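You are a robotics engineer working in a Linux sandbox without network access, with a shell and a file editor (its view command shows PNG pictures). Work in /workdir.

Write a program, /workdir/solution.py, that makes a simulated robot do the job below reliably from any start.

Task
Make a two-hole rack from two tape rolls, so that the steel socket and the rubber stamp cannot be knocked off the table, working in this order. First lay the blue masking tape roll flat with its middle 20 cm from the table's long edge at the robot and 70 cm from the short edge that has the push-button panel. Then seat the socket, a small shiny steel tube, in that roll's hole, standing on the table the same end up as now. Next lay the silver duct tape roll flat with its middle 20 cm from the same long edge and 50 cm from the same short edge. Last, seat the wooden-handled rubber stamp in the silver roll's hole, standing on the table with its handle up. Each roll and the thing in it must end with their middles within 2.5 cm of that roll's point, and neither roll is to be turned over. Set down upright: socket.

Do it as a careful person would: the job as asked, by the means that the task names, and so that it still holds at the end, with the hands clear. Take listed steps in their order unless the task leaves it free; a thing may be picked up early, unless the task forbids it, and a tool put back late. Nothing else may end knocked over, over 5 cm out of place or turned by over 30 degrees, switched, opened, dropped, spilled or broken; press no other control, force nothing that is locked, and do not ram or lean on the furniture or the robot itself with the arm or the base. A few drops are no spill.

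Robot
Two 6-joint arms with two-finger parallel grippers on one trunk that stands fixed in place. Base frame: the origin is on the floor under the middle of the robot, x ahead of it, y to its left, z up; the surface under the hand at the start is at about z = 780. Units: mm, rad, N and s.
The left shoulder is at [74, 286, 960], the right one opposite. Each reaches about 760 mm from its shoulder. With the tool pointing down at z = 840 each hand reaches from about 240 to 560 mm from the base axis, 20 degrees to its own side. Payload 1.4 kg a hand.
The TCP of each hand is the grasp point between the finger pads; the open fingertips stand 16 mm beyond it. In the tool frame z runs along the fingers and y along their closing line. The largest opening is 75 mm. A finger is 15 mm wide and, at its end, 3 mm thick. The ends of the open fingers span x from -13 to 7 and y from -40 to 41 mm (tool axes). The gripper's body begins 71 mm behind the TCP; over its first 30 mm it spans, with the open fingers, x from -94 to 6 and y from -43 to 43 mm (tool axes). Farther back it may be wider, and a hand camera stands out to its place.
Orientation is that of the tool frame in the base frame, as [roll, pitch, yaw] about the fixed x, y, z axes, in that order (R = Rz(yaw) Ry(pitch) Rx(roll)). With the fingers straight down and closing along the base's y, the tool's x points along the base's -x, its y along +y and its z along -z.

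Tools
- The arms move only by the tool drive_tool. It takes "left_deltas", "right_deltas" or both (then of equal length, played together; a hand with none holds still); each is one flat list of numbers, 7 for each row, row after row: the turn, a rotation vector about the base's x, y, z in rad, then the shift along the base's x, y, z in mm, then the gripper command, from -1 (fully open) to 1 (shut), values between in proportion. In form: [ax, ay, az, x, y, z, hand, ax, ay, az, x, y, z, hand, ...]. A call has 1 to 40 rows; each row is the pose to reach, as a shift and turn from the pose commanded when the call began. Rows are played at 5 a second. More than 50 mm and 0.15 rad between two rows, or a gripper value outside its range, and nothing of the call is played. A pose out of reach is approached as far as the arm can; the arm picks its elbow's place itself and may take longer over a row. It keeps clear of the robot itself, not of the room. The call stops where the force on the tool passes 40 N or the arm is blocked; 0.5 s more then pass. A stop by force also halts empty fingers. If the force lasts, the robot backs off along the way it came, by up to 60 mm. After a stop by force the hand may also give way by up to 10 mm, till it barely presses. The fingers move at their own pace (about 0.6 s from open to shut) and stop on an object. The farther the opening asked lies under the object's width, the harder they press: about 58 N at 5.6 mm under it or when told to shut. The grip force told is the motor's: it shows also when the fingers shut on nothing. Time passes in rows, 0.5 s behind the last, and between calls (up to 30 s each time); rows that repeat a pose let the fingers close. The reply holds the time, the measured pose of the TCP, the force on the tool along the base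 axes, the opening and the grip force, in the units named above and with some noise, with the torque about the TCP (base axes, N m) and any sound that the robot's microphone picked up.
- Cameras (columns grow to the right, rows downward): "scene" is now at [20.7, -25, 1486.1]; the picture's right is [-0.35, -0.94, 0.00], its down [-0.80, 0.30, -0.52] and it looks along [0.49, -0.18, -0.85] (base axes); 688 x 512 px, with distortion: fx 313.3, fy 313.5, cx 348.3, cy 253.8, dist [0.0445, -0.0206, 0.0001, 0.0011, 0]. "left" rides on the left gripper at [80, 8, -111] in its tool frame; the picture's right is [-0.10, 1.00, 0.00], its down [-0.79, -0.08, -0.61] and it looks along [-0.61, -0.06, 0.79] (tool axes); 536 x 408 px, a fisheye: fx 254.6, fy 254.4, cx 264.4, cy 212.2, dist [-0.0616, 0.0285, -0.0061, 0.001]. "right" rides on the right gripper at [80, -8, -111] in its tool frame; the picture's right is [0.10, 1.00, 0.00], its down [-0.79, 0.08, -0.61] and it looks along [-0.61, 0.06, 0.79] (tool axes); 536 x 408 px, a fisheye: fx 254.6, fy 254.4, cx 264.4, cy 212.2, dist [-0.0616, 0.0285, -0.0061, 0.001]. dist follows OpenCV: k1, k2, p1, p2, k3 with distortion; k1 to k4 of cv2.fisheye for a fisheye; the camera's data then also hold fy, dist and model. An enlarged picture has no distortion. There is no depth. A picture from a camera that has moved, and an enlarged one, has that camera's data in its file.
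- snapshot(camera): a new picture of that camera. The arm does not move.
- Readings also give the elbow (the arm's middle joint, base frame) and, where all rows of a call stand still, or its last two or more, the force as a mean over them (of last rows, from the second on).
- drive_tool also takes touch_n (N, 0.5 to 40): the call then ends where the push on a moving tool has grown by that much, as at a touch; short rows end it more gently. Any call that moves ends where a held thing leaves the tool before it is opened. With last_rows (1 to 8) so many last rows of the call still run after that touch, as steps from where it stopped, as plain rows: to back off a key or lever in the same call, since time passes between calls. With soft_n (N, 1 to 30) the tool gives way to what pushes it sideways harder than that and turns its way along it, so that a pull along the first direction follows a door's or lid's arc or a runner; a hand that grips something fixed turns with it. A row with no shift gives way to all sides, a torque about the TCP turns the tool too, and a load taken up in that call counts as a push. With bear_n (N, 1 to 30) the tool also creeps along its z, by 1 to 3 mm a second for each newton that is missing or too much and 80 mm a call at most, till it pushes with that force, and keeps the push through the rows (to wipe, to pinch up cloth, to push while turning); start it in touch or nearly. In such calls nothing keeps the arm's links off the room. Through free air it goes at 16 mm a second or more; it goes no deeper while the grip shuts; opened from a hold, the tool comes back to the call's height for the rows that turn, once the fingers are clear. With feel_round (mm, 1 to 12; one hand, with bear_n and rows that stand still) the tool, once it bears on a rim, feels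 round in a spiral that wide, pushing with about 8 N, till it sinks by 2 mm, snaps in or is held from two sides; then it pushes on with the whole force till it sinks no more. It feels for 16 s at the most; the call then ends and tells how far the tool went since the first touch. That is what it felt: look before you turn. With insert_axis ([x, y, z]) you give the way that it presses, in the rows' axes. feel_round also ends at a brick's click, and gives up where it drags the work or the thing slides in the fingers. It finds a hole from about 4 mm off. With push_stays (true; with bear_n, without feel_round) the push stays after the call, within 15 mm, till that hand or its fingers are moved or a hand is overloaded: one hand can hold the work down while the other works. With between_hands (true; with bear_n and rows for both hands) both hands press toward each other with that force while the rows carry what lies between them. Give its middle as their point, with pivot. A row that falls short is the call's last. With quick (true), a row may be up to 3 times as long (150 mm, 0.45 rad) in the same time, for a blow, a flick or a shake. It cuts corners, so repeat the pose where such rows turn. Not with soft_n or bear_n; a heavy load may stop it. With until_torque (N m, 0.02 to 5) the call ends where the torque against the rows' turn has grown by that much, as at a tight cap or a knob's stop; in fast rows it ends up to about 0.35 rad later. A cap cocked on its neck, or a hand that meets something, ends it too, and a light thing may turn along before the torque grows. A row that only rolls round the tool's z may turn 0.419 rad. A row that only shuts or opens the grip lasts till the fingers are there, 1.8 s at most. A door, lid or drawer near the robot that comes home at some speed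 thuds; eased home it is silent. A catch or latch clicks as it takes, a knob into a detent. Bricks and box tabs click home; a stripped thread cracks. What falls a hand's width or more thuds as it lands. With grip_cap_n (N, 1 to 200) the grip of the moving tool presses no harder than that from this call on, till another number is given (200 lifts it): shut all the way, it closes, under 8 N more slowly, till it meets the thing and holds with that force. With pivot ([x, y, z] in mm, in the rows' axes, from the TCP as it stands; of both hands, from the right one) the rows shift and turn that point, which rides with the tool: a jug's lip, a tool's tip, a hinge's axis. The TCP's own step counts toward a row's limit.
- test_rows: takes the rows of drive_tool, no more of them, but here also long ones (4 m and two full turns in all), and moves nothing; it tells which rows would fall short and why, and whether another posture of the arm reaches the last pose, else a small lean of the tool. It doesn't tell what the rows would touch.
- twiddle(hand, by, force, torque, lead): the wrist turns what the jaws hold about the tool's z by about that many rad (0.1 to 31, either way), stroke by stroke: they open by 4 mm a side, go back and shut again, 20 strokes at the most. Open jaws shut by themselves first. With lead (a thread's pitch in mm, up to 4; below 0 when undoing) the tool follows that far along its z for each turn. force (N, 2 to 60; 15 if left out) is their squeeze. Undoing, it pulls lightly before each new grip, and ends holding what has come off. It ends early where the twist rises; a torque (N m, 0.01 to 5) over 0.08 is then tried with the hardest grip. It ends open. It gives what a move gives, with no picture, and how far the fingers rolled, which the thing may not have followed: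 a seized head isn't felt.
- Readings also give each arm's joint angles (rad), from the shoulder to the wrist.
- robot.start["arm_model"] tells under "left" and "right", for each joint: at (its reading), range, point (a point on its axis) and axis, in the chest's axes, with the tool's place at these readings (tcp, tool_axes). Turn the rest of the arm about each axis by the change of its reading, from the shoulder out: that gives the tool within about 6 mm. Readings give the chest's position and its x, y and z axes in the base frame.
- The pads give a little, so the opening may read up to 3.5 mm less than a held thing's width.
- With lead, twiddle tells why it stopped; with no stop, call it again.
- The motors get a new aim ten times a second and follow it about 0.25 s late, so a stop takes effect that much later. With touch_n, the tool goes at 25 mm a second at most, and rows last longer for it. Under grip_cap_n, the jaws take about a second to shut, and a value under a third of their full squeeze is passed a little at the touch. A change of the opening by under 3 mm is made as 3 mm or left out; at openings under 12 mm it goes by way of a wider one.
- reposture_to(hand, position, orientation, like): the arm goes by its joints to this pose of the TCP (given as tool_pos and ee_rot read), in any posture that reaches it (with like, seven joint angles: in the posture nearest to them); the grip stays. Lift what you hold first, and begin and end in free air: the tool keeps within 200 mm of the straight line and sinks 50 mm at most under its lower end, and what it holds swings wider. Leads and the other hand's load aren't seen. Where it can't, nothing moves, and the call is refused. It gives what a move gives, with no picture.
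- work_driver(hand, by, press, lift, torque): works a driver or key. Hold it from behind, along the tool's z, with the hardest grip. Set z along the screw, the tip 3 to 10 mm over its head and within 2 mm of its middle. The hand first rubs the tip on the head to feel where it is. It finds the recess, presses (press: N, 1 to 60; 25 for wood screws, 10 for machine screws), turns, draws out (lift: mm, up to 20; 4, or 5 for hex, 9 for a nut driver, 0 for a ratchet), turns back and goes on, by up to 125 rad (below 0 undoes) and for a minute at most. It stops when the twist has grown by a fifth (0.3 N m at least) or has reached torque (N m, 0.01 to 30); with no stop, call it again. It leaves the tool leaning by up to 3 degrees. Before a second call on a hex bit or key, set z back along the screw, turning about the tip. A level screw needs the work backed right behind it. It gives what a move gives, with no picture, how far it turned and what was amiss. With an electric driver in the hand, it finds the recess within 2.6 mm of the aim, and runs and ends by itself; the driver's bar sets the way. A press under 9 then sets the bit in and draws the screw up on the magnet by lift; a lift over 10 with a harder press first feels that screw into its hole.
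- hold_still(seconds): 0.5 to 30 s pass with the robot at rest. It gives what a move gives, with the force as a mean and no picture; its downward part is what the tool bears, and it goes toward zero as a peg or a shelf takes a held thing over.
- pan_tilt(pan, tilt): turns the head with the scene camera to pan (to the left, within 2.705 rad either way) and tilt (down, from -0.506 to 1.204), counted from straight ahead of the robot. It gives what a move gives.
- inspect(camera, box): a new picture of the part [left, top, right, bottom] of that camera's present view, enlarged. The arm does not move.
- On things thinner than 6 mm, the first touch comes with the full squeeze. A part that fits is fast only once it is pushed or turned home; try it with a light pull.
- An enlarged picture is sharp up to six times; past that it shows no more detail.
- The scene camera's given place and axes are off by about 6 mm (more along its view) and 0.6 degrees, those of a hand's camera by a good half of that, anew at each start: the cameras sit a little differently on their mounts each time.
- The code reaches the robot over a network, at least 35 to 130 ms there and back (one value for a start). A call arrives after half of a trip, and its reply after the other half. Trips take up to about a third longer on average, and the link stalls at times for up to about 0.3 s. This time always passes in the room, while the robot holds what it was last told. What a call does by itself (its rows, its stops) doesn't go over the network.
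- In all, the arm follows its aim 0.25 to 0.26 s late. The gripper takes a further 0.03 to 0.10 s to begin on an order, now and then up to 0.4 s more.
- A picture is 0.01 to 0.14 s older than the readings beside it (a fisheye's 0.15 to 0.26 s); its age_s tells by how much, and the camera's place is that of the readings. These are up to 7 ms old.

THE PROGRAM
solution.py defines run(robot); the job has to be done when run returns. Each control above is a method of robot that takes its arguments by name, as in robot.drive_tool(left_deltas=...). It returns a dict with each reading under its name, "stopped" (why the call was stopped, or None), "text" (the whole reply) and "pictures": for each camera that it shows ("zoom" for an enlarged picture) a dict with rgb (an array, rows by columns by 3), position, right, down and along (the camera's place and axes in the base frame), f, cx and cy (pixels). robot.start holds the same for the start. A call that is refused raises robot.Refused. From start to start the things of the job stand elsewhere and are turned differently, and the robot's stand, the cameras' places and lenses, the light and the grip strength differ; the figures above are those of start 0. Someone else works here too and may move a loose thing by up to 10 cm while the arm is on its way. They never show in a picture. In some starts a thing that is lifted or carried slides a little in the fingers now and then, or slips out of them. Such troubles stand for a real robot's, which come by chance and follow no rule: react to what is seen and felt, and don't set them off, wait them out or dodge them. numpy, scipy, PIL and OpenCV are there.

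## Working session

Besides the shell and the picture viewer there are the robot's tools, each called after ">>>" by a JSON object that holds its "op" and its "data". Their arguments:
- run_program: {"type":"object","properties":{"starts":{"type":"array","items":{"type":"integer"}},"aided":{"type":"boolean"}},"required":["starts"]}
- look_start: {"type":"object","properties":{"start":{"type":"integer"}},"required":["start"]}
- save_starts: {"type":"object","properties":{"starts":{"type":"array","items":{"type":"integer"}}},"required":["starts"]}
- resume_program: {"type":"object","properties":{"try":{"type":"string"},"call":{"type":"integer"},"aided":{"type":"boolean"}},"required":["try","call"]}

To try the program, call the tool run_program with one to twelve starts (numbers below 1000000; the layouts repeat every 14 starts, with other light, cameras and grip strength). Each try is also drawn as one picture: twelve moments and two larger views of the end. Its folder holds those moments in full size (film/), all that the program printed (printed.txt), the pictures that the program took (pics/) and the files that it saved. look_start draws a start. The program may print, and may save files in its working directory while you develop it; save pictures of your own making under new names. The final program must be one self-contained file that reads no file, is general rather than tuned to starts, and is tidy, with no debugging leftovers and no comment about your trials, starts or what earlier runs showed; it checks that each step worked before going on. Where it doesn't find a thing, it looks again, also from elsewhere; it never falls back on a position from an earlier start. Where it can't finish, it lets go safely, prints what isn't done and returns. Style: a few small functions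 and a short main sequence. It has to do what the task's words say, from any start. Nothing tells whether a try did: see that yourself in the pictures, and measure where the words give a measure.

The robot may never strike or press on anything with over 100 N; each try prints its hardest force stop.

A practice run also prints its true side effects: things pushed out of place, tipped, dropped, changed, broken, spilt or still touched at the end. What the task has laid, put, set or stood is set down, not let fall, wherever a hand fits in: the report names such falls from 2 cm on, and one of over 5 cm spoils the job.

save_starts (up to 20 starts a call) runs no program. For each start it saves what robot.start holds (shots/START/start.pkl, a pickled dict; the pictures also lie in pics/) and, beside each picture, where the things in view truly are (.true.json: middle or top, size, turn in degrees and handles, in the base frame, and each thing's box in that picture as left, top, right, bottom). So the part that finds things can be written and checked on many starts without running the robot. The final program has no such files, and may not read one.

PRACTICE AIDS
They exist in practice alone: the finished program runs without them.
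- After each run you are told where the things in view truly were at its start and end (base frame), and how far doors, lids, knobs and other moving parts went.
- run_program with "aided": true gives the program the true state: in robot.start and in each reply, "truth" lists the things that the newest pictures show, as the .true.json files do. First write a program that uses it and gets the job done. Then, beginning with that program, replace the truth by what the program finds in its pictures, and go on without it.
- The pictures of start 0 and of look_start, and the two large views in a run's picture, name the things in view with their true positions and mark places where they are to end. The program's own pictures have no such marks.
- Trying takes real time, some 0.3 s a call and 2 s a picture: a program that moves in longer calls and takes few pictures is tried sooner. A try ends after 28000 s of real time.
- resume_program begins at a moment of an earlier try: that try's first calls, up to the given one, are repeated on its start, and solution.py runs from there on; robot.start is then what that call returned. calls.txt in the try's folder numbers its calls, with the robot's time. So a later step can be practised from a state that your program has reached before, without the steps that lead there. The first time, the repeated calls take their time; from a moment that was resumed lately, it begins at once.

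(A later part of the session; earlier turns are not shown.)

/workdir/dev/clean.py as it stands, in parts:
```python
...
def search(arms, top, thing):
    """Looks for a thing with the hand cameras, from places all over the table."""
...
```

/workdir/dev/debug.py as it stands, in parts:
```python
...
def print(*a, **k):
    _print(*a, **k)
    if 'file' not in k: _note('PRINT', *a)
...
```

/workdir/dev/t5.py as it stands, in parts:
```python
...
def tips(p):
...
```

>>> {"op": "run_program", "data": {"starts": [39,40,42,46,47,48,49,50,51,52,53,54], "aided": true}}

```text
start 39: the program ran to its end; ended at 473 s after 291 calls; force stops 0; side effects: none; picture: runs/015_start39/film.png
truly, at the start (base frame, mm): masking tape middle [403.0, -297.0, 792.0], turned 63.0 degrees; white table front strip top [435.0, -300.0, 780.0], turned -90.0 degrees; socket middle [399.0, 15.0, 794.0], turned -57.0 degrees; duct tape middle [359.0, 268.0, 804.0], turned -168.0 degrees; rubber stamp middle [748.0, 114.0, 819.0], turned -90.0 degrees; white box middle [660.0, -230.0, 837.0], turned -86.0 degrees; kitchen scale tare button middle [634.0, 225.0, 799.0], slid to -0.0 (shut 0.0, open 2.0)
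truly, at the end (base frame, mm): masking tape middle [509.0, -131.0, 792.0], turned 88.0 degrees; white table front strip top [435.0, -300.0, 780.0], turned -90.0 degrees; socket middle [508.0, -132.0, 794.0], turned -109.0 degrees; duct tape middle [506.0, 67.0, 804.0], turned 168.0 degrees; rubber stamp middle [511.0, 65.0, 819.0], turned -103.0 degrees
truly, parts that move: kitchen scale tare button slides from 0 (shut) to 2 (open) mm: -0 at the start, -0 to -0 on the way, -0 at the end; belt start button slides from 0 (shut) to 4 (open) mm: -0 at the start, -0 to -0 on the way, -0 at the end; belt stop button slides from 0 (shut) to 4 (open) mm: -0 at the start, -0 to -0 on the way, -0 at the end; belt reset button slides from 0 (shut) to 4 (open) mm: -0 at the start, -0 to -0 on the way, -0 at the end; belt direction switch turns from 0 (shut) to 90 (open) degrees: 0 at the start, 0 to 0 on the way, 0 at the end
the blue masking tape roll slid in the fingers
the socket is no longer where it was
the silver duct tape roll slid in the fingers
The rack is complete.

start 40: the program ran to its end; ended at 294 s after 195 calls; force stops 0; side effects: none; picture: runs/015_start40/film.png
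truly, at the start (base frame, mm): masking tape middle [417.0, -316.0, 792.0], turned 18.0 degrees; white table front strip top [435.0, -300.0, 780.0], turned -90.0 degrees; socket middle [467.0, 6.0, 794.0], turned 120.0 degrees; duct tape middle [383.0, 237.0, 804.0], turned -111.0 degrees; rubber stamp middle [649.0, 131.0, 819.0], turned -90.0 degrees; white box middle [660.0, -188.0, 837.0], turned -86.0 degrees
truly, at the end (base frame, mm): masking tape middle [506.0, -133.0, 792.0], turned 37.0 degrees; white table front strip top [435.0, -300.0, 780.0], turned -90.0 degrees; socket middle [509.0, -134.0, 794.0], turned 102.0 degrees; duct tape middle [510.0, 65.0, 804.0], turned -124.0 degrees; rubber stamp middle [514.0, 63.0, 819.0], turned -101.0 degrees
truly, parts that move: kitchen scale tare button slides from 0 (shut) to 2 (open) mm: -0 at the start, -0 to -0 on the way, -0 at the end; belt start button slides from 0 (shut) to 4 (open) mm: -0 at the start, -0 to -0 on the way, -0 at the end; belt stop button slides from 0 (shut) to 4 (open) mm: -0 at the start, -0 to -0 on the way, -0 at the end; belt reset button slides from 0 (shut) to 4 (open) mm: -0 at the start, -0 to -0 on the way, -0 at the end
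The rack is complete.

start 42: the program ran to its end; ended at 304 s after 188 calls; force stops 0; side effects: none; picture: runs/015_start42/film.png
truly, at the start (base frame, mm): masking tape middle [338.0, -340.0, 792.0], turned -30.0 degrees; white table front strip top [385.0, -350.0, 780.0], turned -90.0 degrees; socket middle [293.0, -210.0, 794.0], turned -99.0 degrees; duct tape middle [346.0, 151.0, 804.0], turned 148.0 degrees; rubber stamp middle [681.0, -128.0, 819.0], turned -90.0 degrees; white box middle [610.0, -369.0, 837.0], turned -86.0 degrees; kitchen scale tare button middle [584.0, 175.0, 799.0], slid to -0.0 (shut 0.0, open 2.0)
truly, at the end (base frame, mm): masking tape middle [462.0, -179.0, 792.0], turned -4.0 degrees; white table front strip top [385.0, -350.0, 780.0], turned -90.0 degrees; socket middle [465.0, -180.0, 794.0], turned -104.0 degrees; duct tape middle [458.0, 19.0, 804.0], turned 142.0 degrees; rubber stamp middle [463.0, 20.0, 819.0], turned -81.0 degrees
truly, parts that move: kitchen scale tare button slides from 0 (shut) to 2 (open) mm: -0 at the start, -0 to -0 on the way, -0 at the end; belt start button slides from 0 (shut) to 4 (open) mm: -0 at the start, -0 to -0 on the way, -0 at the end; belt stop button slides from 0 (shut) to 4 (open) mm: -0 at the start, -0 to -0 on the way, -0 at the end
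The rack is complete.

start 46: the program ran to its end; ended at 380 s after 252 calls; force stops 0; side effects: none; picture: runs/015_start46/film.png
truly, at the start (base frame, mm): masking tape middle [458.0, -267.0, 792.0], turned 114.0 degrees; white table front strip top [485.0, -300.0, 780.0], turned -90.0 degrees; socket middle [515.0, 144.0, 794.0], turned -14.0 degrees; duct tape middle [482.0, 289.0, 804.0], turned 112.0 degrees; rubber stamp middle [681.0, 82.0, 819.0], turned -90.0 degrees; kitchen scale tare button middle [684.0, 225.0, 799.0], slid to -0.0 (shut 0.0, open 2.0)
truly, at the end (base frame, mm): masking tape middle [561.0, -130.0, 792.0], turned 134.0 degrees; white table front strip top [485.0, -300.0, 780.0], turned -90.0 degrees; socket middle [563.0, -130.0, 794.0], turned -43.0 degrees; duct tape middle [568.0, 63.0, 804.0], turned 93.0 degrees; rubber stamp middle [574.0, 65.0, 819.0], turned -67.0 degrees
truly, parts that move: kitchen scale tare button slides from 0 (shut) to 2 (open) mm: -0 at the start, -0 to -0 on the way, -0 at the end; belt start button slides from 0 (shut) to 4 (open) mm: -0 at the start, -0 to -0 on the way, -0 at the end; belt stop button slides from 0 (shut) to 4 (open) mm: -0 at the start, -0 to -0 on the way, -0 at the end
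the socket is no longer where it was
The rack is complete.

start 47: the program ran to its end; ended at 302 s after 193 calls; force stops 0; side effects: none; picture: runs/015_start47/film.png
truly, at the start (base frame, mm): masking tape middle [507.0, -202.0, 792.0], turned 17.0 degrees; white table front strip top [485.0, -350.0, 780.0], turned -90.0 degrees; socket middle [488.0, -62.0, 794.0], turned -61.0 degrees; duct tape middle [461.0, 192.0, 804.0], turned 130.0 degrees; rubber stamp middle [697.0, -33.0, 819.0], turned -90.0 degrees
truly, at the end (base frame, mm): masking tape middle [561.0, -180.0, 792.0], turned 20.0 degrees; white table front strip top [485.0, -350.0, 780.0], turned -90.0 degrees; socket middle [564.0, -181.0, 794.0], turned -76.0 degrees; duct tape middle [559.0, 18.0, 804.0], turned 122.0 degrees; rubber stamp middle [561.0, 20.0, 819.0], turned -80.0 degrees
truly, parts that move: kitchen scale tare button slides from 0 (shut) to 2 (open) mm: -0 at the start, -0 to -0 on the way, -0 at the end; belt start button slides from 0 (shut) to 4 (open) mm: -0 at the start, -0 to -0 on the way, -0 at the end
The rack is complete.

start 48: the program ran to its end; ended at 343 s after 208 calls; force stops 0; side effects: none; picture: runs/015_start48/film.png
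truly, at the start (base frame, mm): masking tape middle [417.0, 0.0, 792.0], turned -79.0 degrees; white table front strip top [485.0, -250.0, 780.0], turned -90.0 degrees; socket middle [560.0, 140.0, 794.0], turned -127.0 degrees; duct tape middle [469.0, 311.0, 804.0], turned 65.0 degrees; rubber stamp middle [628.0, 243.0, 819.0], turned -90.0 degrees
truly, at the end (base frame, mm): masking tape middle [563.0, -82.0, 792.0], turned -80.0 degrees; white table front strip top [485.0, -250.0, 780.0], turned -90.0 degrees; socket middle [565.0, -87.0, 794.0], turned -156.0 degrees; duct tape middle [562.0, 119.0, 804.0], turned 45.0 degrees; rubber stamp middle [566.0, 115.0, 819.0], turned -104.0 degrees
truly, parts that move: kitchen scale tare button slides from 0 (shut) to 2 (open) mm: -0 at the start, -0 to -0 on the way, -0 at the end; belt start button slides from 0 (shut) to 4 (open) mm: -0 at the start, -0 to -0 on the way, -0 at the end; belt stop button slides from 0 (shut) to 4 (open) mm: -0 at the start, -0 to -0 on the way, -0 at the end; belt reset button slides from 0 (shut) to 4 (open) mm: -0 at the start, -0 to -0 on the way, -0 at the end; belt direction switch turns from 0 (shut) to 90 (open) degrees: 0 at the start, 0 to 0 on the way, 0 at the end
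the blue masking tape roll is no longer where it was
The rack is complete.

start 49: the program ran to its end; ended at 297 s after 190 calls; force stops 0; side effects: none; picture: runs/015_start49/film.png
truly, at the start (base frame, mm): masking tape middle [493.0, -279.0, 792.0], turned 30.0 degrees; white table front strip top [435.0, -300.0, 780.0], turned -90.0 degrees; socket middle [430.0, 163.0, 794.0], turned 116.0 degrees; duct tape middle [491.0, 264.0, 804.0], turned 163.0 degrees; rubber stamp middle [686.0, 69.0, 819.0], turned -90.0 degrees; white box middle [680.0, -380.0, 837.0], turned -97.0 degrees
truly, at the end (base frame, mm): masking tape middle [507.0, -134.0, 792.0], turned 48.0 degrees; white table front strip top [435.0, -300.0, 780.0], turned -90.0 degrees; socket middle [515.0, -131.0, 794.0], turned 82.0 degrees; duct tape middle [506.0, 66.0, 804.0], turned 143.0 degrees; rubber stamp middle [509.0, 65.0, 819.0], turned -84.0 degrees
truly, parts that move: kitchen scale tare button slides from 0 (shut) to 2 (open) mm: -0 at the start, -0 to -0 on the way, -0 at the end; belt start button slides from 0 (shut) to 4 (open) mm: -0 at the start, -0 to -0 on the way, -0 at the end; belt stop button slides from 0 (shut) to 4 (open) mm: -0 at the start, -0 to -0 on the way, -0 at the end
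The rack is complete.

start 50: the program ran to its end; ended at 353 s after 213 calls; force stops 0; side effects: none; picture: runs/015_start50/film.png
truly, at the start (base frame, mm): masking tape middle [482.0, -258.0, 792.0], turned 112.0 degrees; white table front strip top [435.0, -350.0, 780.0], turned -90.0 degrees; socket middle [333.0, -87.0, 794.0], turned 131.0 degrees; duct tape middle [419.0, 164.0, 804.0], turned -179.0 degrees; rubber stamp middle [672.0, -120.0, 819.0], turned -90.0 degrees; white box middle [660.0, -252.0, 837.0], turned -86.0 degrees; kitchen scale tare button middle [634.0, 175.0, 799.0], slid to -0.0 (shut 0.0, open 2.0)
truly, at the end (base frame, mm): masking tape middle [512.0, -180.0, 792.0], turned 119.0 degrees; white table front strip top [435.0, -350.0, 780.0], turned -90.0 degrees; socket middle [513.0, -181.0, 794.0], turned 108.0 degrees; duct tape middle [512.0, 24.0, 804.0], turned 171.0 degrees; rubber stamp middle [517.0, 28.0, 819.0], turned -43.0 degrees
truly, parts that move: kitchen scale tare button slides from 0 (shut) to 2 (open) mm: -0 at the start, -0 to -0 on the way, -0 at the end; belt start button slides from 0 (shut) to 4 (open) mm: -0 at the start, -0 to -0 on the way, -0 at the end; belt stop button slides from 0 (shut) to 4 (open) mm: -0 at the start, -0 to -0 on the way, -0 at the end
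the blue masking tape roll is no longer where it was
The rack is complete.

start 51: the program ran to its end; ended at 303 s after 194 calls; force stops 0; side effects: none; picture: runs/015_start51/film.png
truly, at the start (base frame, mm): masking tape middle [350.0, -243.0, 792.0], turned 114.0 degrees; white table front strip top [385.0, -250.0, 780.0], turned -90.0 degrees; socket middle [388.0, 97.0, 794.0], turned 157.0 degrees; duct tape middle [420.0, 294.0, 804.0], turned -144.0 degrees; rubber stamp middle [669.0, 48.0, 819.0], turned -90.0 degrees; white box middle [610.0, -168.0, 837.0], turned -86.0 degrees; kitchen scale tare button middle [584.0, 275.0, 799.0], slid to -0.0 (shut 0.0, open 2.0); white box middle [630.0, -388.0, 837.0], turned -97.0 degrees
truly, at the end (base frame, mm): masking tape middle [465.0, -78.0, 792.0], turned 138.0 degrees; white table front strip top [385.0, -250.0, 780.0], turned -90.0 degrees; socket middle [461.0, -77.0, 794.0], turned 146.0 degrees; duct tape middle [458.0, 120.0, 804.0], turned -172.0 degrees; rubber stamp middle [461.0, 118.0, 819.0], turned -78.0 degrees
truly, parts that move: kitchen scale tare button slides from 0 (shut) to 2 (open) mm: -0 at the start, -0 to -0 on the way, -0 at the end; belt start button slides from 0 (shut) to 4 (open) mm: -0 at the start, -0 to -0 on the way, -0 at the end; belt stop button slides from 0 (shut) to 4 (open) mm: -0 at the start, -0 to -0 on the way, -0 at the end
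The rack is complete.

start 52: the program ran to its end; ended at 309 s after 189 calls; force stops 0; side effects: none; picture: runs/015_start52/film.png
truly, at the start (base frame, mm): masking tape middle [514.0, -192.0, 792.0], turned 128.0 degrees; white table front strip top [435.0, -250.0, 780.0], turned -90.0 degrees; socket middle [366.0, 82.0, 794.0], turned -76.0 degrees; duct tape middle [435.0, 291.0, 804.0], turned 90.0 degrees; rubber stamp middle [658.0, 127.0, 819.0], turned -90.0 degrees; white box middle [680.0, -308.0, 837.0], turned -97.0 degrees
truly, at the end (base frame, mm): masking tape middle [508.0, -82.0, 792.0], turned 140.0 degrees; white table front strip top [435.0, -250.0, 780.0], turned -90.0 degrees; socket middle [511.0, -82.0, 794.0], turned -92.0 degrees; duct tape middle [509.0, 118.0, 804.0], turned 69.0 degrees; rubber stamp middle [513.0, 119.0, 819.0], turned -67.0 degrees
truly, parts that move: kitchen scale tare button slides from 0 (shut) to 2 (open) mm: -0 at the start, -0 to -0 on the way, -0 at the end; belt start button slides from 0 (shut) to 4 (open) mm: -0 at the start, -0 to -0 on the way, -0 at the end; belt stop button slides from 0 (shut) to 4 (open) mm: -0 at the start, -0 to -0 on the way, -0 at the end
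The rack is complete.

start 53: the program ran to its end; ended at 285 s after 194 calls; force stops 0; side effects: none; picture: runs/015_start53/film.png
truly, at the start (base frame, mm): masking tape middle [403.0, -297.0, 792.0], turned 63.0 degrees; white table front strip top [435.0, -300.0, 780.0], turned -90.0 degrees; socket middle [399.0, 15.0, 794.0], turned -57.0 degrees; duct tape middle [359.0, 268.0, 804.0], turned -168.0 degrees; rubber stamp middle [748.0, 114.0, 819.0], turned -90.0 degrees; white box middle [680.0, -450.0, 837.0], turned -97.0 degrees
truly, at the end (base frame, mm): masking tape middle [513.0, -129.0, 792.0], turned 85.0 degrees; white table front strip top [435.0, -300.0, 780.0], turned -90.0 degrees; socket middle [515.0, -129.0, 794.0], turned -80.0 degrees; duct tape middle [504.0, 68.0, 804.0], turned 171.0 degrees; rubber stamp middle [507.0, 66.0, 819.0], turned -103.0 degrees
truly, parts that move: kitchen scale tare button slides from 0 (shut) to 2 (open) mm: -0 at the start, -0 to -0 on the way, -0 at the end; belt start button slides from 0 (shut) to 4 (open) mm: -0 at the start, -0 to -0 on the way, -0 at the end; belt stop button slides from 0 (shut) to 4 (open) mm: -0 at the start, -0 to -0 on the way, -0 at the end; belt reset button slides from 0 (shut) to 4 (open) mm: -0 at the start, -0 to -0 on the way, -0 at the end; belt direction switch turns from 0 (shut) to 90 (open) degrees: 0 at the start, 0 to 0 on the way, 0 at the end
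The rack is complete.

start 54: the program ran to its end; ended at 296 s after 194 calls; force stops 0; side effects: none; picture: runs/015_start54/film.png
truly, at the start (base frame, mm): masking tape middle [417.0, -316.0, 792.0], turned 18.0 degrees; white table front strip top [435.0, -300.0, 780.0], turned -90.0 degrees; socket middle [467.0, 6.0, 794.0], turned 120.0 degrees; duct tape middle [383.0, 237.0, 804.0], turned -111.0 degrees; rubber stamp middle [649.0, 131.0, 819.0], turned -90.0 degrees; kitchen scale tare button middle [634.0, 225.0, 799.0], slid to -0.0 (shut 0.0, open 2.0); white box middle [660.0, -188.0, 837.0], turned -86.0 degrees
truly, at the end (base frame, mm): masking tape middle [508.0, -134.0, 792.0], turned 38.0 degrees; white table front strip top [435.0, -300.0, 780.0], turned -90.0 degrees; socket middle [512.0, -133.0, 794.0], turned 103.0 degrees; duct tape middle [507.0, 65.0, 804.0], turned -123.0 degrees; rubber stamp middle [508.0, 64.0, 819.0], turned -102.0 degrees
truly, parts that move: kitchen scale tare button slides from 0 (shut) to 2 (open) mm: -0 at the start, -0 to -0 on the way, -0 at the end; belt start button slides from 0 (shut) to 4 (open) mm: -0 at the start, -0 to -0 on the way, -0 at the end; belt stop button slides from 0 (shut) to 4 (open) mm: -0 at the start, -0 to -0 on the way, -0 at the end; belt reset button slides from 0 (shut) to 4 (open) mm: -0 at the start, -0 to -0 on the way, -0 at the end
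The rack is complete.
```

```bash
cd /workdir && cat > dev/sum.py <<'E'
import re,sys,glob,numpy as np
np.set_printoptions(precision=0,suppress=True,linewidth=200)
num=lambda s:np.array([float(x) for x in re.findall(r'-?\d+\.?\d*',s)])
# only the unusual carries
for f in sorted(glob.glob(f'runs/{sys.argv[1]}*/notes.txt'),key=lambda f:int(re.search(r'start(\d+)',f)[1])):
    cur=None; tips=[]
    def flush():
        if cur and (cur['x'] or len(cur['low'])!=1 or abs(cur['low'][0])>4 or cur['side'] or max(cur['t'],default=0)>5):
            print(f[5:-10],cur['name'][:6],cur['plan'],'tilt',max(cur['t'],default=-1),'low',cur['low'],'side',cur['side'],*cur['x'])
    for l in open(f):
        if ' tips ' in l: tips.append(l.split('tips')[1].strip())
        if ' PLAN ' in l:
            flush(); m=re.search(r'PLAN (.*) (left|right) .*?tilt (\S+)',l); cur=dict(name=m[1],plan=m[2][0]+m[3][:2],t=[],low=[],x=[],side=[])
        m=re.search(r'follow \w+ \d+ (\[.*?\]).* w (\S+) true (\[.*?\]) tilt (\d+).* z (\[.*?\])',l)
        if m and cur: cur['t'].append(int(m[4]))
        m=re.search(r'SIDE.*zero (\S+) best (\S+) at (\S+)',l)
        if m and float(m[1])<0.6: cur['side'].append(f'{m[1]}/{m[2]}@{m[3]}')
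        if 'LOWERED' in l: cur['low'].append(round(float(l.split()[-1])))
        if ('PRINT' in l and 'complete' not in l or 'STOP/' in l) and cur: cur['x'].append('| '+re.split('PRINT|STOP/SOUND',l)[1].strip()[:80])
    flush()
    if 'None' in tips or max(np.linalg.norm(num(t)) for t in tips)>9: print(f[5:-10],'tips',tips)
E
python3 dev/sum.py 015; python3 dev/entry.py 015 | cut -c1-150
```

```text
015_start39 blue m r25 tilt 7 low [12] side ['-0.05/0.76@17', '-0.05/0.76@17', '-0.05/0.76@17'] | the blue masking tape roll slid in the fingers
015_start39 socket r25 tilt -1 low [] side [] | the socket is no longer where it was
015_start39 silver l25 tilt 1 low [25] side ['-0.06/0.58@24', '-0.06/0.58@24', '-0.06/0.58@24'] | the silver duct tape roll slid in the fingers
015_start40 tips ['[2.1 2.2 1.2]', '[-9.6 -2.9  7.9]']
015_start42 tips ['[-2.1  3.2  0.9]', '[  8.2  -2.5 -11.4]']
015_start46 socket r45 tilt -1 low [] side [] | the socket is no longer where it was
015_start46 rubber l58 tilt 6 low [42, 43, 47, 3] side ['0.56/0.67@3', '0.46/0.59@3', '0.51/0.62@3', '0.46/0.59@3']
015_start48 blue m r25 tilt -1 low [] side [] | the blue masking tape roll is no longer where it was
015_start48 socket l45 tilt 7 low [5] side ['-0.04/0.75@5', '-0.02/0.75@5', '-0.04/0.64@5']
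015_start48 silver l25 tilt 3 low [7] side ['0.59/0.92@4']
015_start50 blue m r25 tilt -1 low [] side [] | the blue masking tape roll is no longer where it was
015_start50 rubber r52 tilt 1 low [-2] side ['0.59/0.59@0']
015_start51 blue m r25 tilt 8 low [6] side ['0.13/0.69@5']
015_start51 silver l25 tilt 7 low [4] side []
015_start51 rubber l52 tilt 1 low [-1] side ['0.58/0.58@0']
015_start39 z834:1,0(gap 5) z828:0,-1(gap 5) z824:1,-1(gap 5)
015_start40 z836:-1,-3(gap 3) z837:0,-3(gap 3) z837:3,-4(gap 1) z833:0,-3(gap 3) z826:-1,-3(gap 3) z823:2,-3(gap 2)
015_start42 z836:1,-1(gap 4) z830:0,-2(gap 4) z824:2,-2(gap 3) z820:2,-1(gap 4)
015_start46 z834:2,-1(gap 4) z837:4,-1(gap 2) z834:3,-1(gap 3) z825:2,-1(gap 4) z820:3,-1(gap 3) z820:5,-2(gap 1) z819:5,-2(gap 1) z819:6,-2(gap -0) z
015_start47 z837:-2,1(gap 4) z832:-2,1(gap 4) z827:0,1(gap 5) z821:0,2(gap 4)
015_start48 z834:-1,-1(gap 4) z830:1,-3(gap 3) z819:-2,-1(gap 4)
015_start49 z835:-1,1(gap 4) z831:0,0(gap 6) z826:-1,0(gap 5) z821:0,0(gap 6)
015_start50 z835:1,2(gap 4) z828:2,2(gap 4) z823:0,1(gap 5)
015_start51 z835:0,-2(gap 4) z831:0,-1(gap 5) z826:1,-1(gap 4) z822:1,-1(gap 4)
015_start52 z835:0,-1(gap 5) z831:0,-2(gap 4) z825:0,-1(gap 5) z821:0,0(gap 6)
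015_start53 z834:-1,1(gap 5) z830:0,0(gap 6) z825:-1,-1(gap 4) z821:-1,0(gap 5)
015_start54 z834:-2,1(gap 4) z828:0,0(gap 6) z824:0,0(gap 6)
```

```bash
cd /workdir && awk '/PLAN rubber/{n++} n==1' runs/015_start46/notes.txt | grep -v "^\[[0-9]* t=[0-9]*\]     " | sed -E 's/ off \[[^]]*\] \[[^]]*\]//; s/ near \[[^]]*\]//' | cut -c1-190 | sed -n 9,68p;  awk '/PLAN socket/{n++} n==1' runs/015_start48/notes.txt | sed -E 's/ off \[[^]]*\] \[[^]]*\]//; s/ near \[[^]]*\]//' | cut -c1-190 | sed -n 9,20p
```

```text
[171 t=296]   follow left 1 [683.4  84.5 842.2] tilt 58.1 head -48 F [-7.7, 1.7, 1.0] w 60.6 
[172 t=298]   grip 0 29.6 57.9 [684.6  84.2 843.7] tilt 58.2 head -48
[173 t=298] TAKEN rubber stamp [55.2 -2.3 31.7] [-85.    0.6 -52.6]
[174 t=300]   follow left 1 [680.8  84.6 858.1] tilt 56.7 head -48 F [1.9, -1.2, -3.4] w 29.9 true [678.0, 83.0, 829.0] tilt 2 yaw -91.0 z [789.0, 869.0]
[175 t=301]   follow left 1 [686.4  85.2 884.8] tilt 59.1 head -48 F [0.4, 0.1, -2.5] w 29.9 true [685.0, 81.0, 855.0] tilt 5 yaw -91.0 z [814.0, 897.0]
[176 t=302]   follow left 1 [685.4  82.2 878.8] tilt 58.8 head -48 F [-4.8, 1.7, 1.1] w 29.9 true [685.0, 80.0, 851.0] tilt 4 yaw -91.0 z [810.0, 893.0]
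[177 t=303]   follow left 1 [684.2  83.5 868.6] tilt 58.0 head -48 F [1.4, -0.4, 1.5] w 29.9 true [682.0, 80.0, 841.0] tilt 4 yaw -91.0 z [800.0, 882.0]
[178 t=303]   SIDE k31 rubber stamp zero 0.71 best 0.76 at 3 tool [684.2  83.5 868.6] true [682.0, 80.0, 841.0] tilt 4 yaw -91.0 z [800.0, 882.0]
[179 t=305]   follow left 1 [683.3  84.7 912.1] tilt 57.7 head -47 F [-8.7, 2.0, -3.1] w 29.9 true [681.0, 82.0, 883.0] tilt 3 yaw -91.0 z [842.0, 924.0]
[180 t=305]   SIDE k32 rubber stamp zero 0.68 best 0.73 at 3 tool [683.3  84.7 912.1] true [681.0, 82.0, 884.0] tilt 3 yaw -91.0 z [843.0, 925.0]
[181 t=307]   follow left 9 [561.1  74.3 914.3] tilt 57.8 head -25 F [4.9, -2.2, -1.3] w 29.9 true [562.0, 71.0, 884.0] tilt 4 yaw -69.0 z [843.0, 925.0]
[182 t=307]   SIDE k33 rubber stamp zero 0.56 best 0.67 at 3 tool [561.1  74.3 914.3] true [562.0, 71.0, 884.0] tilt 4 yaw -69.0 z [843.0, 925.0]
[183 t=307] look k34 left [562.7  72.6 911. ] tilt 58.1 head -25 error [  2.1  10.5 -12.6] [-1.   3.9 -0.4] w 29.9 1.4s
[183 t=307]   find silver duct tape roll [559.3  71.7 780. ] tilt 0.0 head -0 true [558.0, 70.0, 804.0] tilt 0 yaw 92.0 z [780.0, 828.0] 0.1s
[184 t=310]   follow left 1 [561.8  71.6 907.7] tilt 59.0 head -24 F [0.0, 0.2, 2.7] w 29.9 true [562.0, 69.0, 882.0] tilt 5 yaw -68.0 z [840.0, 923.0]
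[185 t=311]   follow left 1 [561.   73.6 900.7] tilt 58.0 head -25 F [-3.2, 1.3, 0.1] w 29.9 true [560.0, 69.0, 875.0] tilt 4 yaw -68.0 z [834.0, 916.0]
[186 t=312]   follow left 1 [563.6  71.7 906. ] tilt 58.5 head -24 F [-0.4, 0.5, -2.6] w 29.9 true [563.0, 68.0, 879.0] tilt 4 yaw -68.0 z [838.0, 921.0]
[187 t=313]   follow left 1 [563.1  72.3 904.9] tilt 58.2 head -25 F [3.3, -2.0, -1.8] w 29.9 true [562.0, 69.0, 878.0] tilt 4 yaw -68.0 z [837.0, 919.0]
[188 t=314]   follow left 1 [561.7  72.8 900.8] tilt 58.4 head -24 F [0.4, 0.6, 1.9] w 29.9 true [561.0, 69.0, 875.0] tilt 4 yaw -68.0 z [834.0, 916.0]
[189 t=315]   follow left 1 [561.1  72.9 892.1] tilt 57.6 head -25 F [-0.2, 0.3, 1.2] w 29.9 true [560.0, 69.0, 866.0] tilt 4 yaw -68.0 z [825.0, 907.0]
[190 t=316]   follow left 1 [561.9  73.  887.9] tilt 58.4 head -25 F [0.4, 0.1, 1.1] w 29.9 true [561.0, 69.0, 862.0] tilt 4 yaw -68.0 z [820.0, 903.0]
[191 t=317]   follow left 1 [562.9  72.2 887. ] tilt 58.8 head -24 F [-2.8, 1.5, 2.1] w 29.9 true [563.0, 68.0, 861.0] tilt 5 yaw -68.0 z [820.0, 903.0]
[192 t=318]   follow left 1 [563.7  72.3 886.8] tilt 59.0 head -25 F [-2.2, 1.2, 3.1] w 29.9 true [563.0, 68.0, 861.0] tilt 5 yaw -68.0 z [819.0, 903.0]
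[193 t=319]   follow left 1 [563.4  70.1 886.1] tilt 59.2 head -25 F [-6.4, 4.5, 4.4] w 29.9 true [564.0, 68.0, 861.0] tilt 5 yaw -68.0 z [819.0, 903.0]
[194 t=320] LOWERED 42.421080262317446
[195 t=320]   follow left 1 [556.   73.8 894.4] tilt 56.2 head -25 F [0.0, -0.1, -4.0] w 29.9 true [554.0, 72.0, 868.0] tilt 2 yaw -68.0 z [827.0, 908.0]
[196 t=320]   SIDE k35 rubber stamp zero 0.46 best 0.59 at 3 tool [556.   73.8 894.4] true [554.0, 72.0, 868.0] tilt 2 yaw -68.0 z [827.0, 908.0]
[197 t=320] look k36 left [555.9  73.8 894.6] tilt 56.2 head -25 error [  2.   10.5 -12.4] [-1.   3.9 -0.3] w 29.9 1.8s
[197 t=320]   find silver duct tape roll [562.3  69.8 780. ] tilt 0.0 head -0 true [561.0, 68.0, 804.0] tilt 0 yaw 93.0 z [780.0, 828.0] 0.1s
[198 t=324]   follow left 1 [565.7  70.5 908.1] tilt 58.6 head -25 F [-6.6, 3.4, -1.7] w 29.9 true [565.0, 66.0, 882.0] tilt 5 yaw -68.0 z [840.0, 923.0]
[199 t=324]   follow left 1 [566.2  71.4 908.3] tilt 58.7 head -25 F [-2.2, 1.3, 1.4] w 29.9 true [565.0, 66.0, 882.0] tilt 5 yaw -68.0 z [841.0, 924.0]
[200 t=325]   follow left 1 [565.1  69.6 904.3] tilt 58.3 head -24 F [-0.1, 0.7, 1.9] w 29.9 true [565.0, 68.0, 878.0] tilt 4 yaw -68.0 z [837.0, 919.0]
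[201 t=326]   follow left 1 [564.3  70.9 898.5] tilt 58.3 head -25 F [0.1, 0.0, 2.0] w 29.9 true [563.0, 66.0, 872.0] tilt 4 yaw -68.0 z [831.0, 914.0]
[202 t=327]   follow left 1 [565.3  71.  893.6] tilt 58.2 head -24 F [-2.4, 1.5, 1.2] w 29.9 true [564.0, 66.0, 867.0] tilt 4 yaw -68.0 z [826.0, 909.0]
[203 t=328]   follow left 1 [564.4  68.6 888.9] tilt 58.1 head -24 F [-0.2, 0.3, 1.9] w 29.9 true [564.0, 67.0, 863.0] tilt 4 yaw -68.0 z [821.0, 904.0]
[204 t=329]   follow left 1 [566.   70.4 887.6] tilt 58.4 head -25 F [-0.9, -0.3, 3.2] w 29.9 true [565.0, 66.0, 862.0] tilt 5 yaw -68.0 z [820.0, 903.0]
[205 t=330]   follow left 1 [567.   67.8 887.1] tilt 59.3 head -25 F [-0.9, 0.4, 3.0] w 29.9 true [567.0, 65.0, 861.0] tilt 5 yaw -68.0 z [819.0, 903.0]
[206 t=331] LOWERED 43.46875107718233
[207 t=332]   follow left 1 [563.3  71.2 897.7] tilt 57.6 head -25 F [0.0, -0.4, -3.4] w 29.9 true [562.0, 68.0, 870.0] tilt 3 yaw -68.0 z [829.0, 911.0]
[208 t=332]   SIDE k37 rubber stamp zero 0.51 best 0.62 at 3 tool [563.3  71.2 897.7] true [562.0, 68.0, 870.0] tilt 3 yaw -68.0 z [829.0, 911.0]
[209 t=332] look k38 left [562.5  69.9 897.5] tilt 57.6 head -25 error [  1.2   9.2 -12.6] [-0.9  3.9 -0.3] w 29.9 1.7s
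[209 t=332]   find silver duct tape roll [565.7  67.3 780. ] tilt 0.0 head -0 true [564.0, 65.0, 804.0] tilt 0 yaw 93.0 z [780.0, 828.0] 0.1s
[210 t=335]   follow left 1 [573.6  67.  913.3] tilt 59.5 head -24 F [-4.8, 2.4, -0.1] w 29.9 true [574.0, 63.0, 887.0] tilt 6 yaw -68.0 z [845.0, 929.0]
[211 t=336]   follow left 1 [571.3  70.3 899.3] tilt 57.5 head -25 F [-1.1, 0.0, 1.0] w 29.9 true [571.0, 67.0, 874.0] tilt 4 yaw -68.0 z [833.0, 915.0]
[212 t=337]   follow left 1 [572.   67.6 902.2] tilt 58.1 head -25 F [3.4, -2.2, -1.2] w 29.9 true [572.0, 66.0, 875.0] tilt 4 yaw -68.0 z [834.0, 917.0]
[213 t=338]   follow left 1 [571.9  67.2 900.8] tilt 58.7 head -25 F [1.1, -0.1, 1.1] w 29.9 true [573.0, 66.0, 875.0] tilt 5 yaw -68.0 z [833.0, 916.0]
[214 t=339]   follow left 1 [570.9  69.7 894.5] tilt 58.1 head -25 F [-0.1, 0.1, 2.0] w 29.9 true [571.0, 67.0, 869.0] tilt 4 yaw -68.0 z [827.0, 910.0]
[215 t=340]   follow left 1 [570.3  67.6 890.8] tilt 58.1 head -25 F [-1.1, 1.2, 1.7] w 29.9 true [571.0, 66.0, 865.0] tilt 4 yaw -68.0 z [823.0, 906.0]
[216 t=341]   follow left 1 [573.7  68.4 890.6] tilt 59.1 head -24 F [-0.5, -0.8, 2.0] w 29.9 true [574.0, 65.0, 865.0] tilt 5 yaw -68.0 z [823.0, 907.0]
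[217 t=342]   follow left 1 [572.4  65.8 890.3] tilt 59.2 head -24 F [-0.4, 0.3, 3.4] w 29.9 true [574.0, 65.0, 865.0] tilt 5 yaw -68.0 z [823.0, 907.0]
[218 t=342] LOWERED 46.6306633070501
[219 t=343]   follow left 1 [567.9  68.4 901.7] tilt 57.0 head -25 F [-0.3, 1.3, -3.9] w 29.9 true [568.0, 67.0, 874.0] tilt 3 yaw -68.0 z [834.0, 915.0]
[220 t=343]   SIDE k39 rubber stamp zero 0.46 best 0.59 at 3 tool [567.9  68.4 901.7] true [568.0, 67.0, 874.0] tilt 3 yaw -68.0 z [834.0, 915.0]
[221 t=343] look k40 left [568.7  69.1 901.5] tilt 57.0 head -25 error [  2.    9.9 -12.8] [-0.9  3.9 -0.4] w 29.9 1.6s
[221 t=343]   find silver duct tape roll [565.9  67.3 780. ] tilt 0.0 head -0 true [564.0, 65.0, 804.0] tilt 0 yaw 93.0 z [780.0, 828.0] 0.1s
[222 t=346]   follow left 1 [568.6  69.9 910.7] tilt 58.7 head -25 F [4.3, -2.5, -1.2] w 29.9 true [568.0, 65.0, 884.0] tilt 5 yaw -69.0 z [842.0, 926.0]
[223 t=347]   follow left 1 [568.8  72.3 907.5] tilt 58.3 head -24 F [-3.2, 0.6, 2.3] w 29.9 true [567.0, 68.0, 882.0] tilt 4 yaw -68.0 z [841.0, 923.0]
[224 t=348]   follow left 1 [568.9  71.  901.9] tilt 58.0 head -25 F [-0.9, 0.6, -0.5] w 29.9 true [568.0, 67.0, 876.0] tilt 4 yaw -68.0 z [835.0, 917.0]
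[225 t=349]   follow left 1 [569.   71.1 898.1] tilt 58.4 head -25 F [-0.1, -0.3, 1.3] w 29.9 true [568.0, 67.0, 872.0] tilt 4 yaw -68.0 z [831.0, 914.0]
[226 t=350]   follow left 1 [569.2  70.5 892.4] tilt 58.4 head -25 F [0.2, -0.7, 1.1] w 29.9 true [568.0, 67.0, 867.0] tilt 4 yaw -68.0 z [825.0, 908.0]
[83 t=155]   find socket [562.2 148.3 780. ] tilt 0.0 head -0 true [560.0, 140.0, 794.0] tilt 0 yaw -127.0 z [780.0, 808.0] 0.0s
[84 t=159]   follow left 1 [560.4 147.9 803.3] tilt 44.9 head -17 F [-4.0, 1.1, 2.3] w 48.0 
[85 t=160]   grip 0 16.0 51.7 [563.  146.8 806.2] tilt 45.3 head -17
[86 t=160] TAKEN socket [19.4  1.3 17.7] [-71.1  -0.4 -70.3]
[87 t=161]   follow left 1 [561.4 147.3 833. ] tilt 44.8 head -17 F [0.5, 0.6, -2.4] w 16.9 true [558.0, 139.0, 816.0] tilt 6 yaw -136.0 z [801.0, 831.0]
[88 t=162]   follow left 1 [563.3 146.5 835. ] tilt 45.3 head -17 F [2.6, -0.8, -1.7] w 15.8 true [560.0, 138.0, 818.0] tilt 6 yaw -136.0 z [802.0, 833.0]
[89 t=162]   SIDE k16 socket zero -0.04 best 0.75 at 5 tool [563.3 146.5 835. ] true [560.0, 138.0, 818.0] tilt 6 yaw -136.0 z [802.0, 833.0]
[90 t=165]   follow left 7 [561.4  37.1 844. ] tilt 45.8 head -26 F [-5.6, 2.0, 0.2] w 15.8 true [560.0, 30.0, 826.0] tilt 7 yaw -146.0 z [811.0, 842.0]
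[91 t=166]   follow left 1 [562.8  37.6 855.8] tilt 44.7 head -27 F [5.0, -2.9, -2.2] w 15.8 true [559.0, 28.0, 837.0] tilt 6 yaw -146.0 z [822.0, 852.0]
[92 t=166]   SIDE k17 socket zero -0.02 best 0.75 at 5 tool [562.8  37.6 855.8] true [559.0, 29.0, 837.0] tilt 6 yaw -146.0 z [822.0, 852.0]
[93 t=168]   follow left 8 [563.1 -73.6 857.4] tilt 45.8 head -37 F [-6.1, 5.4, -0.1] w 15.8 true [562.0, -79.0, 838.0] tilt 7 yaw -156.0 z [822.0, 853.0]
[94 t=168]   SIDE k18 socket zero -0.04 best 0.64 at 5 tool [563.1 -73.6 857.4] true [562.0, -79.0, 838.0] tilt 7 yaw -156.0 z [822.0, 853.0]
```

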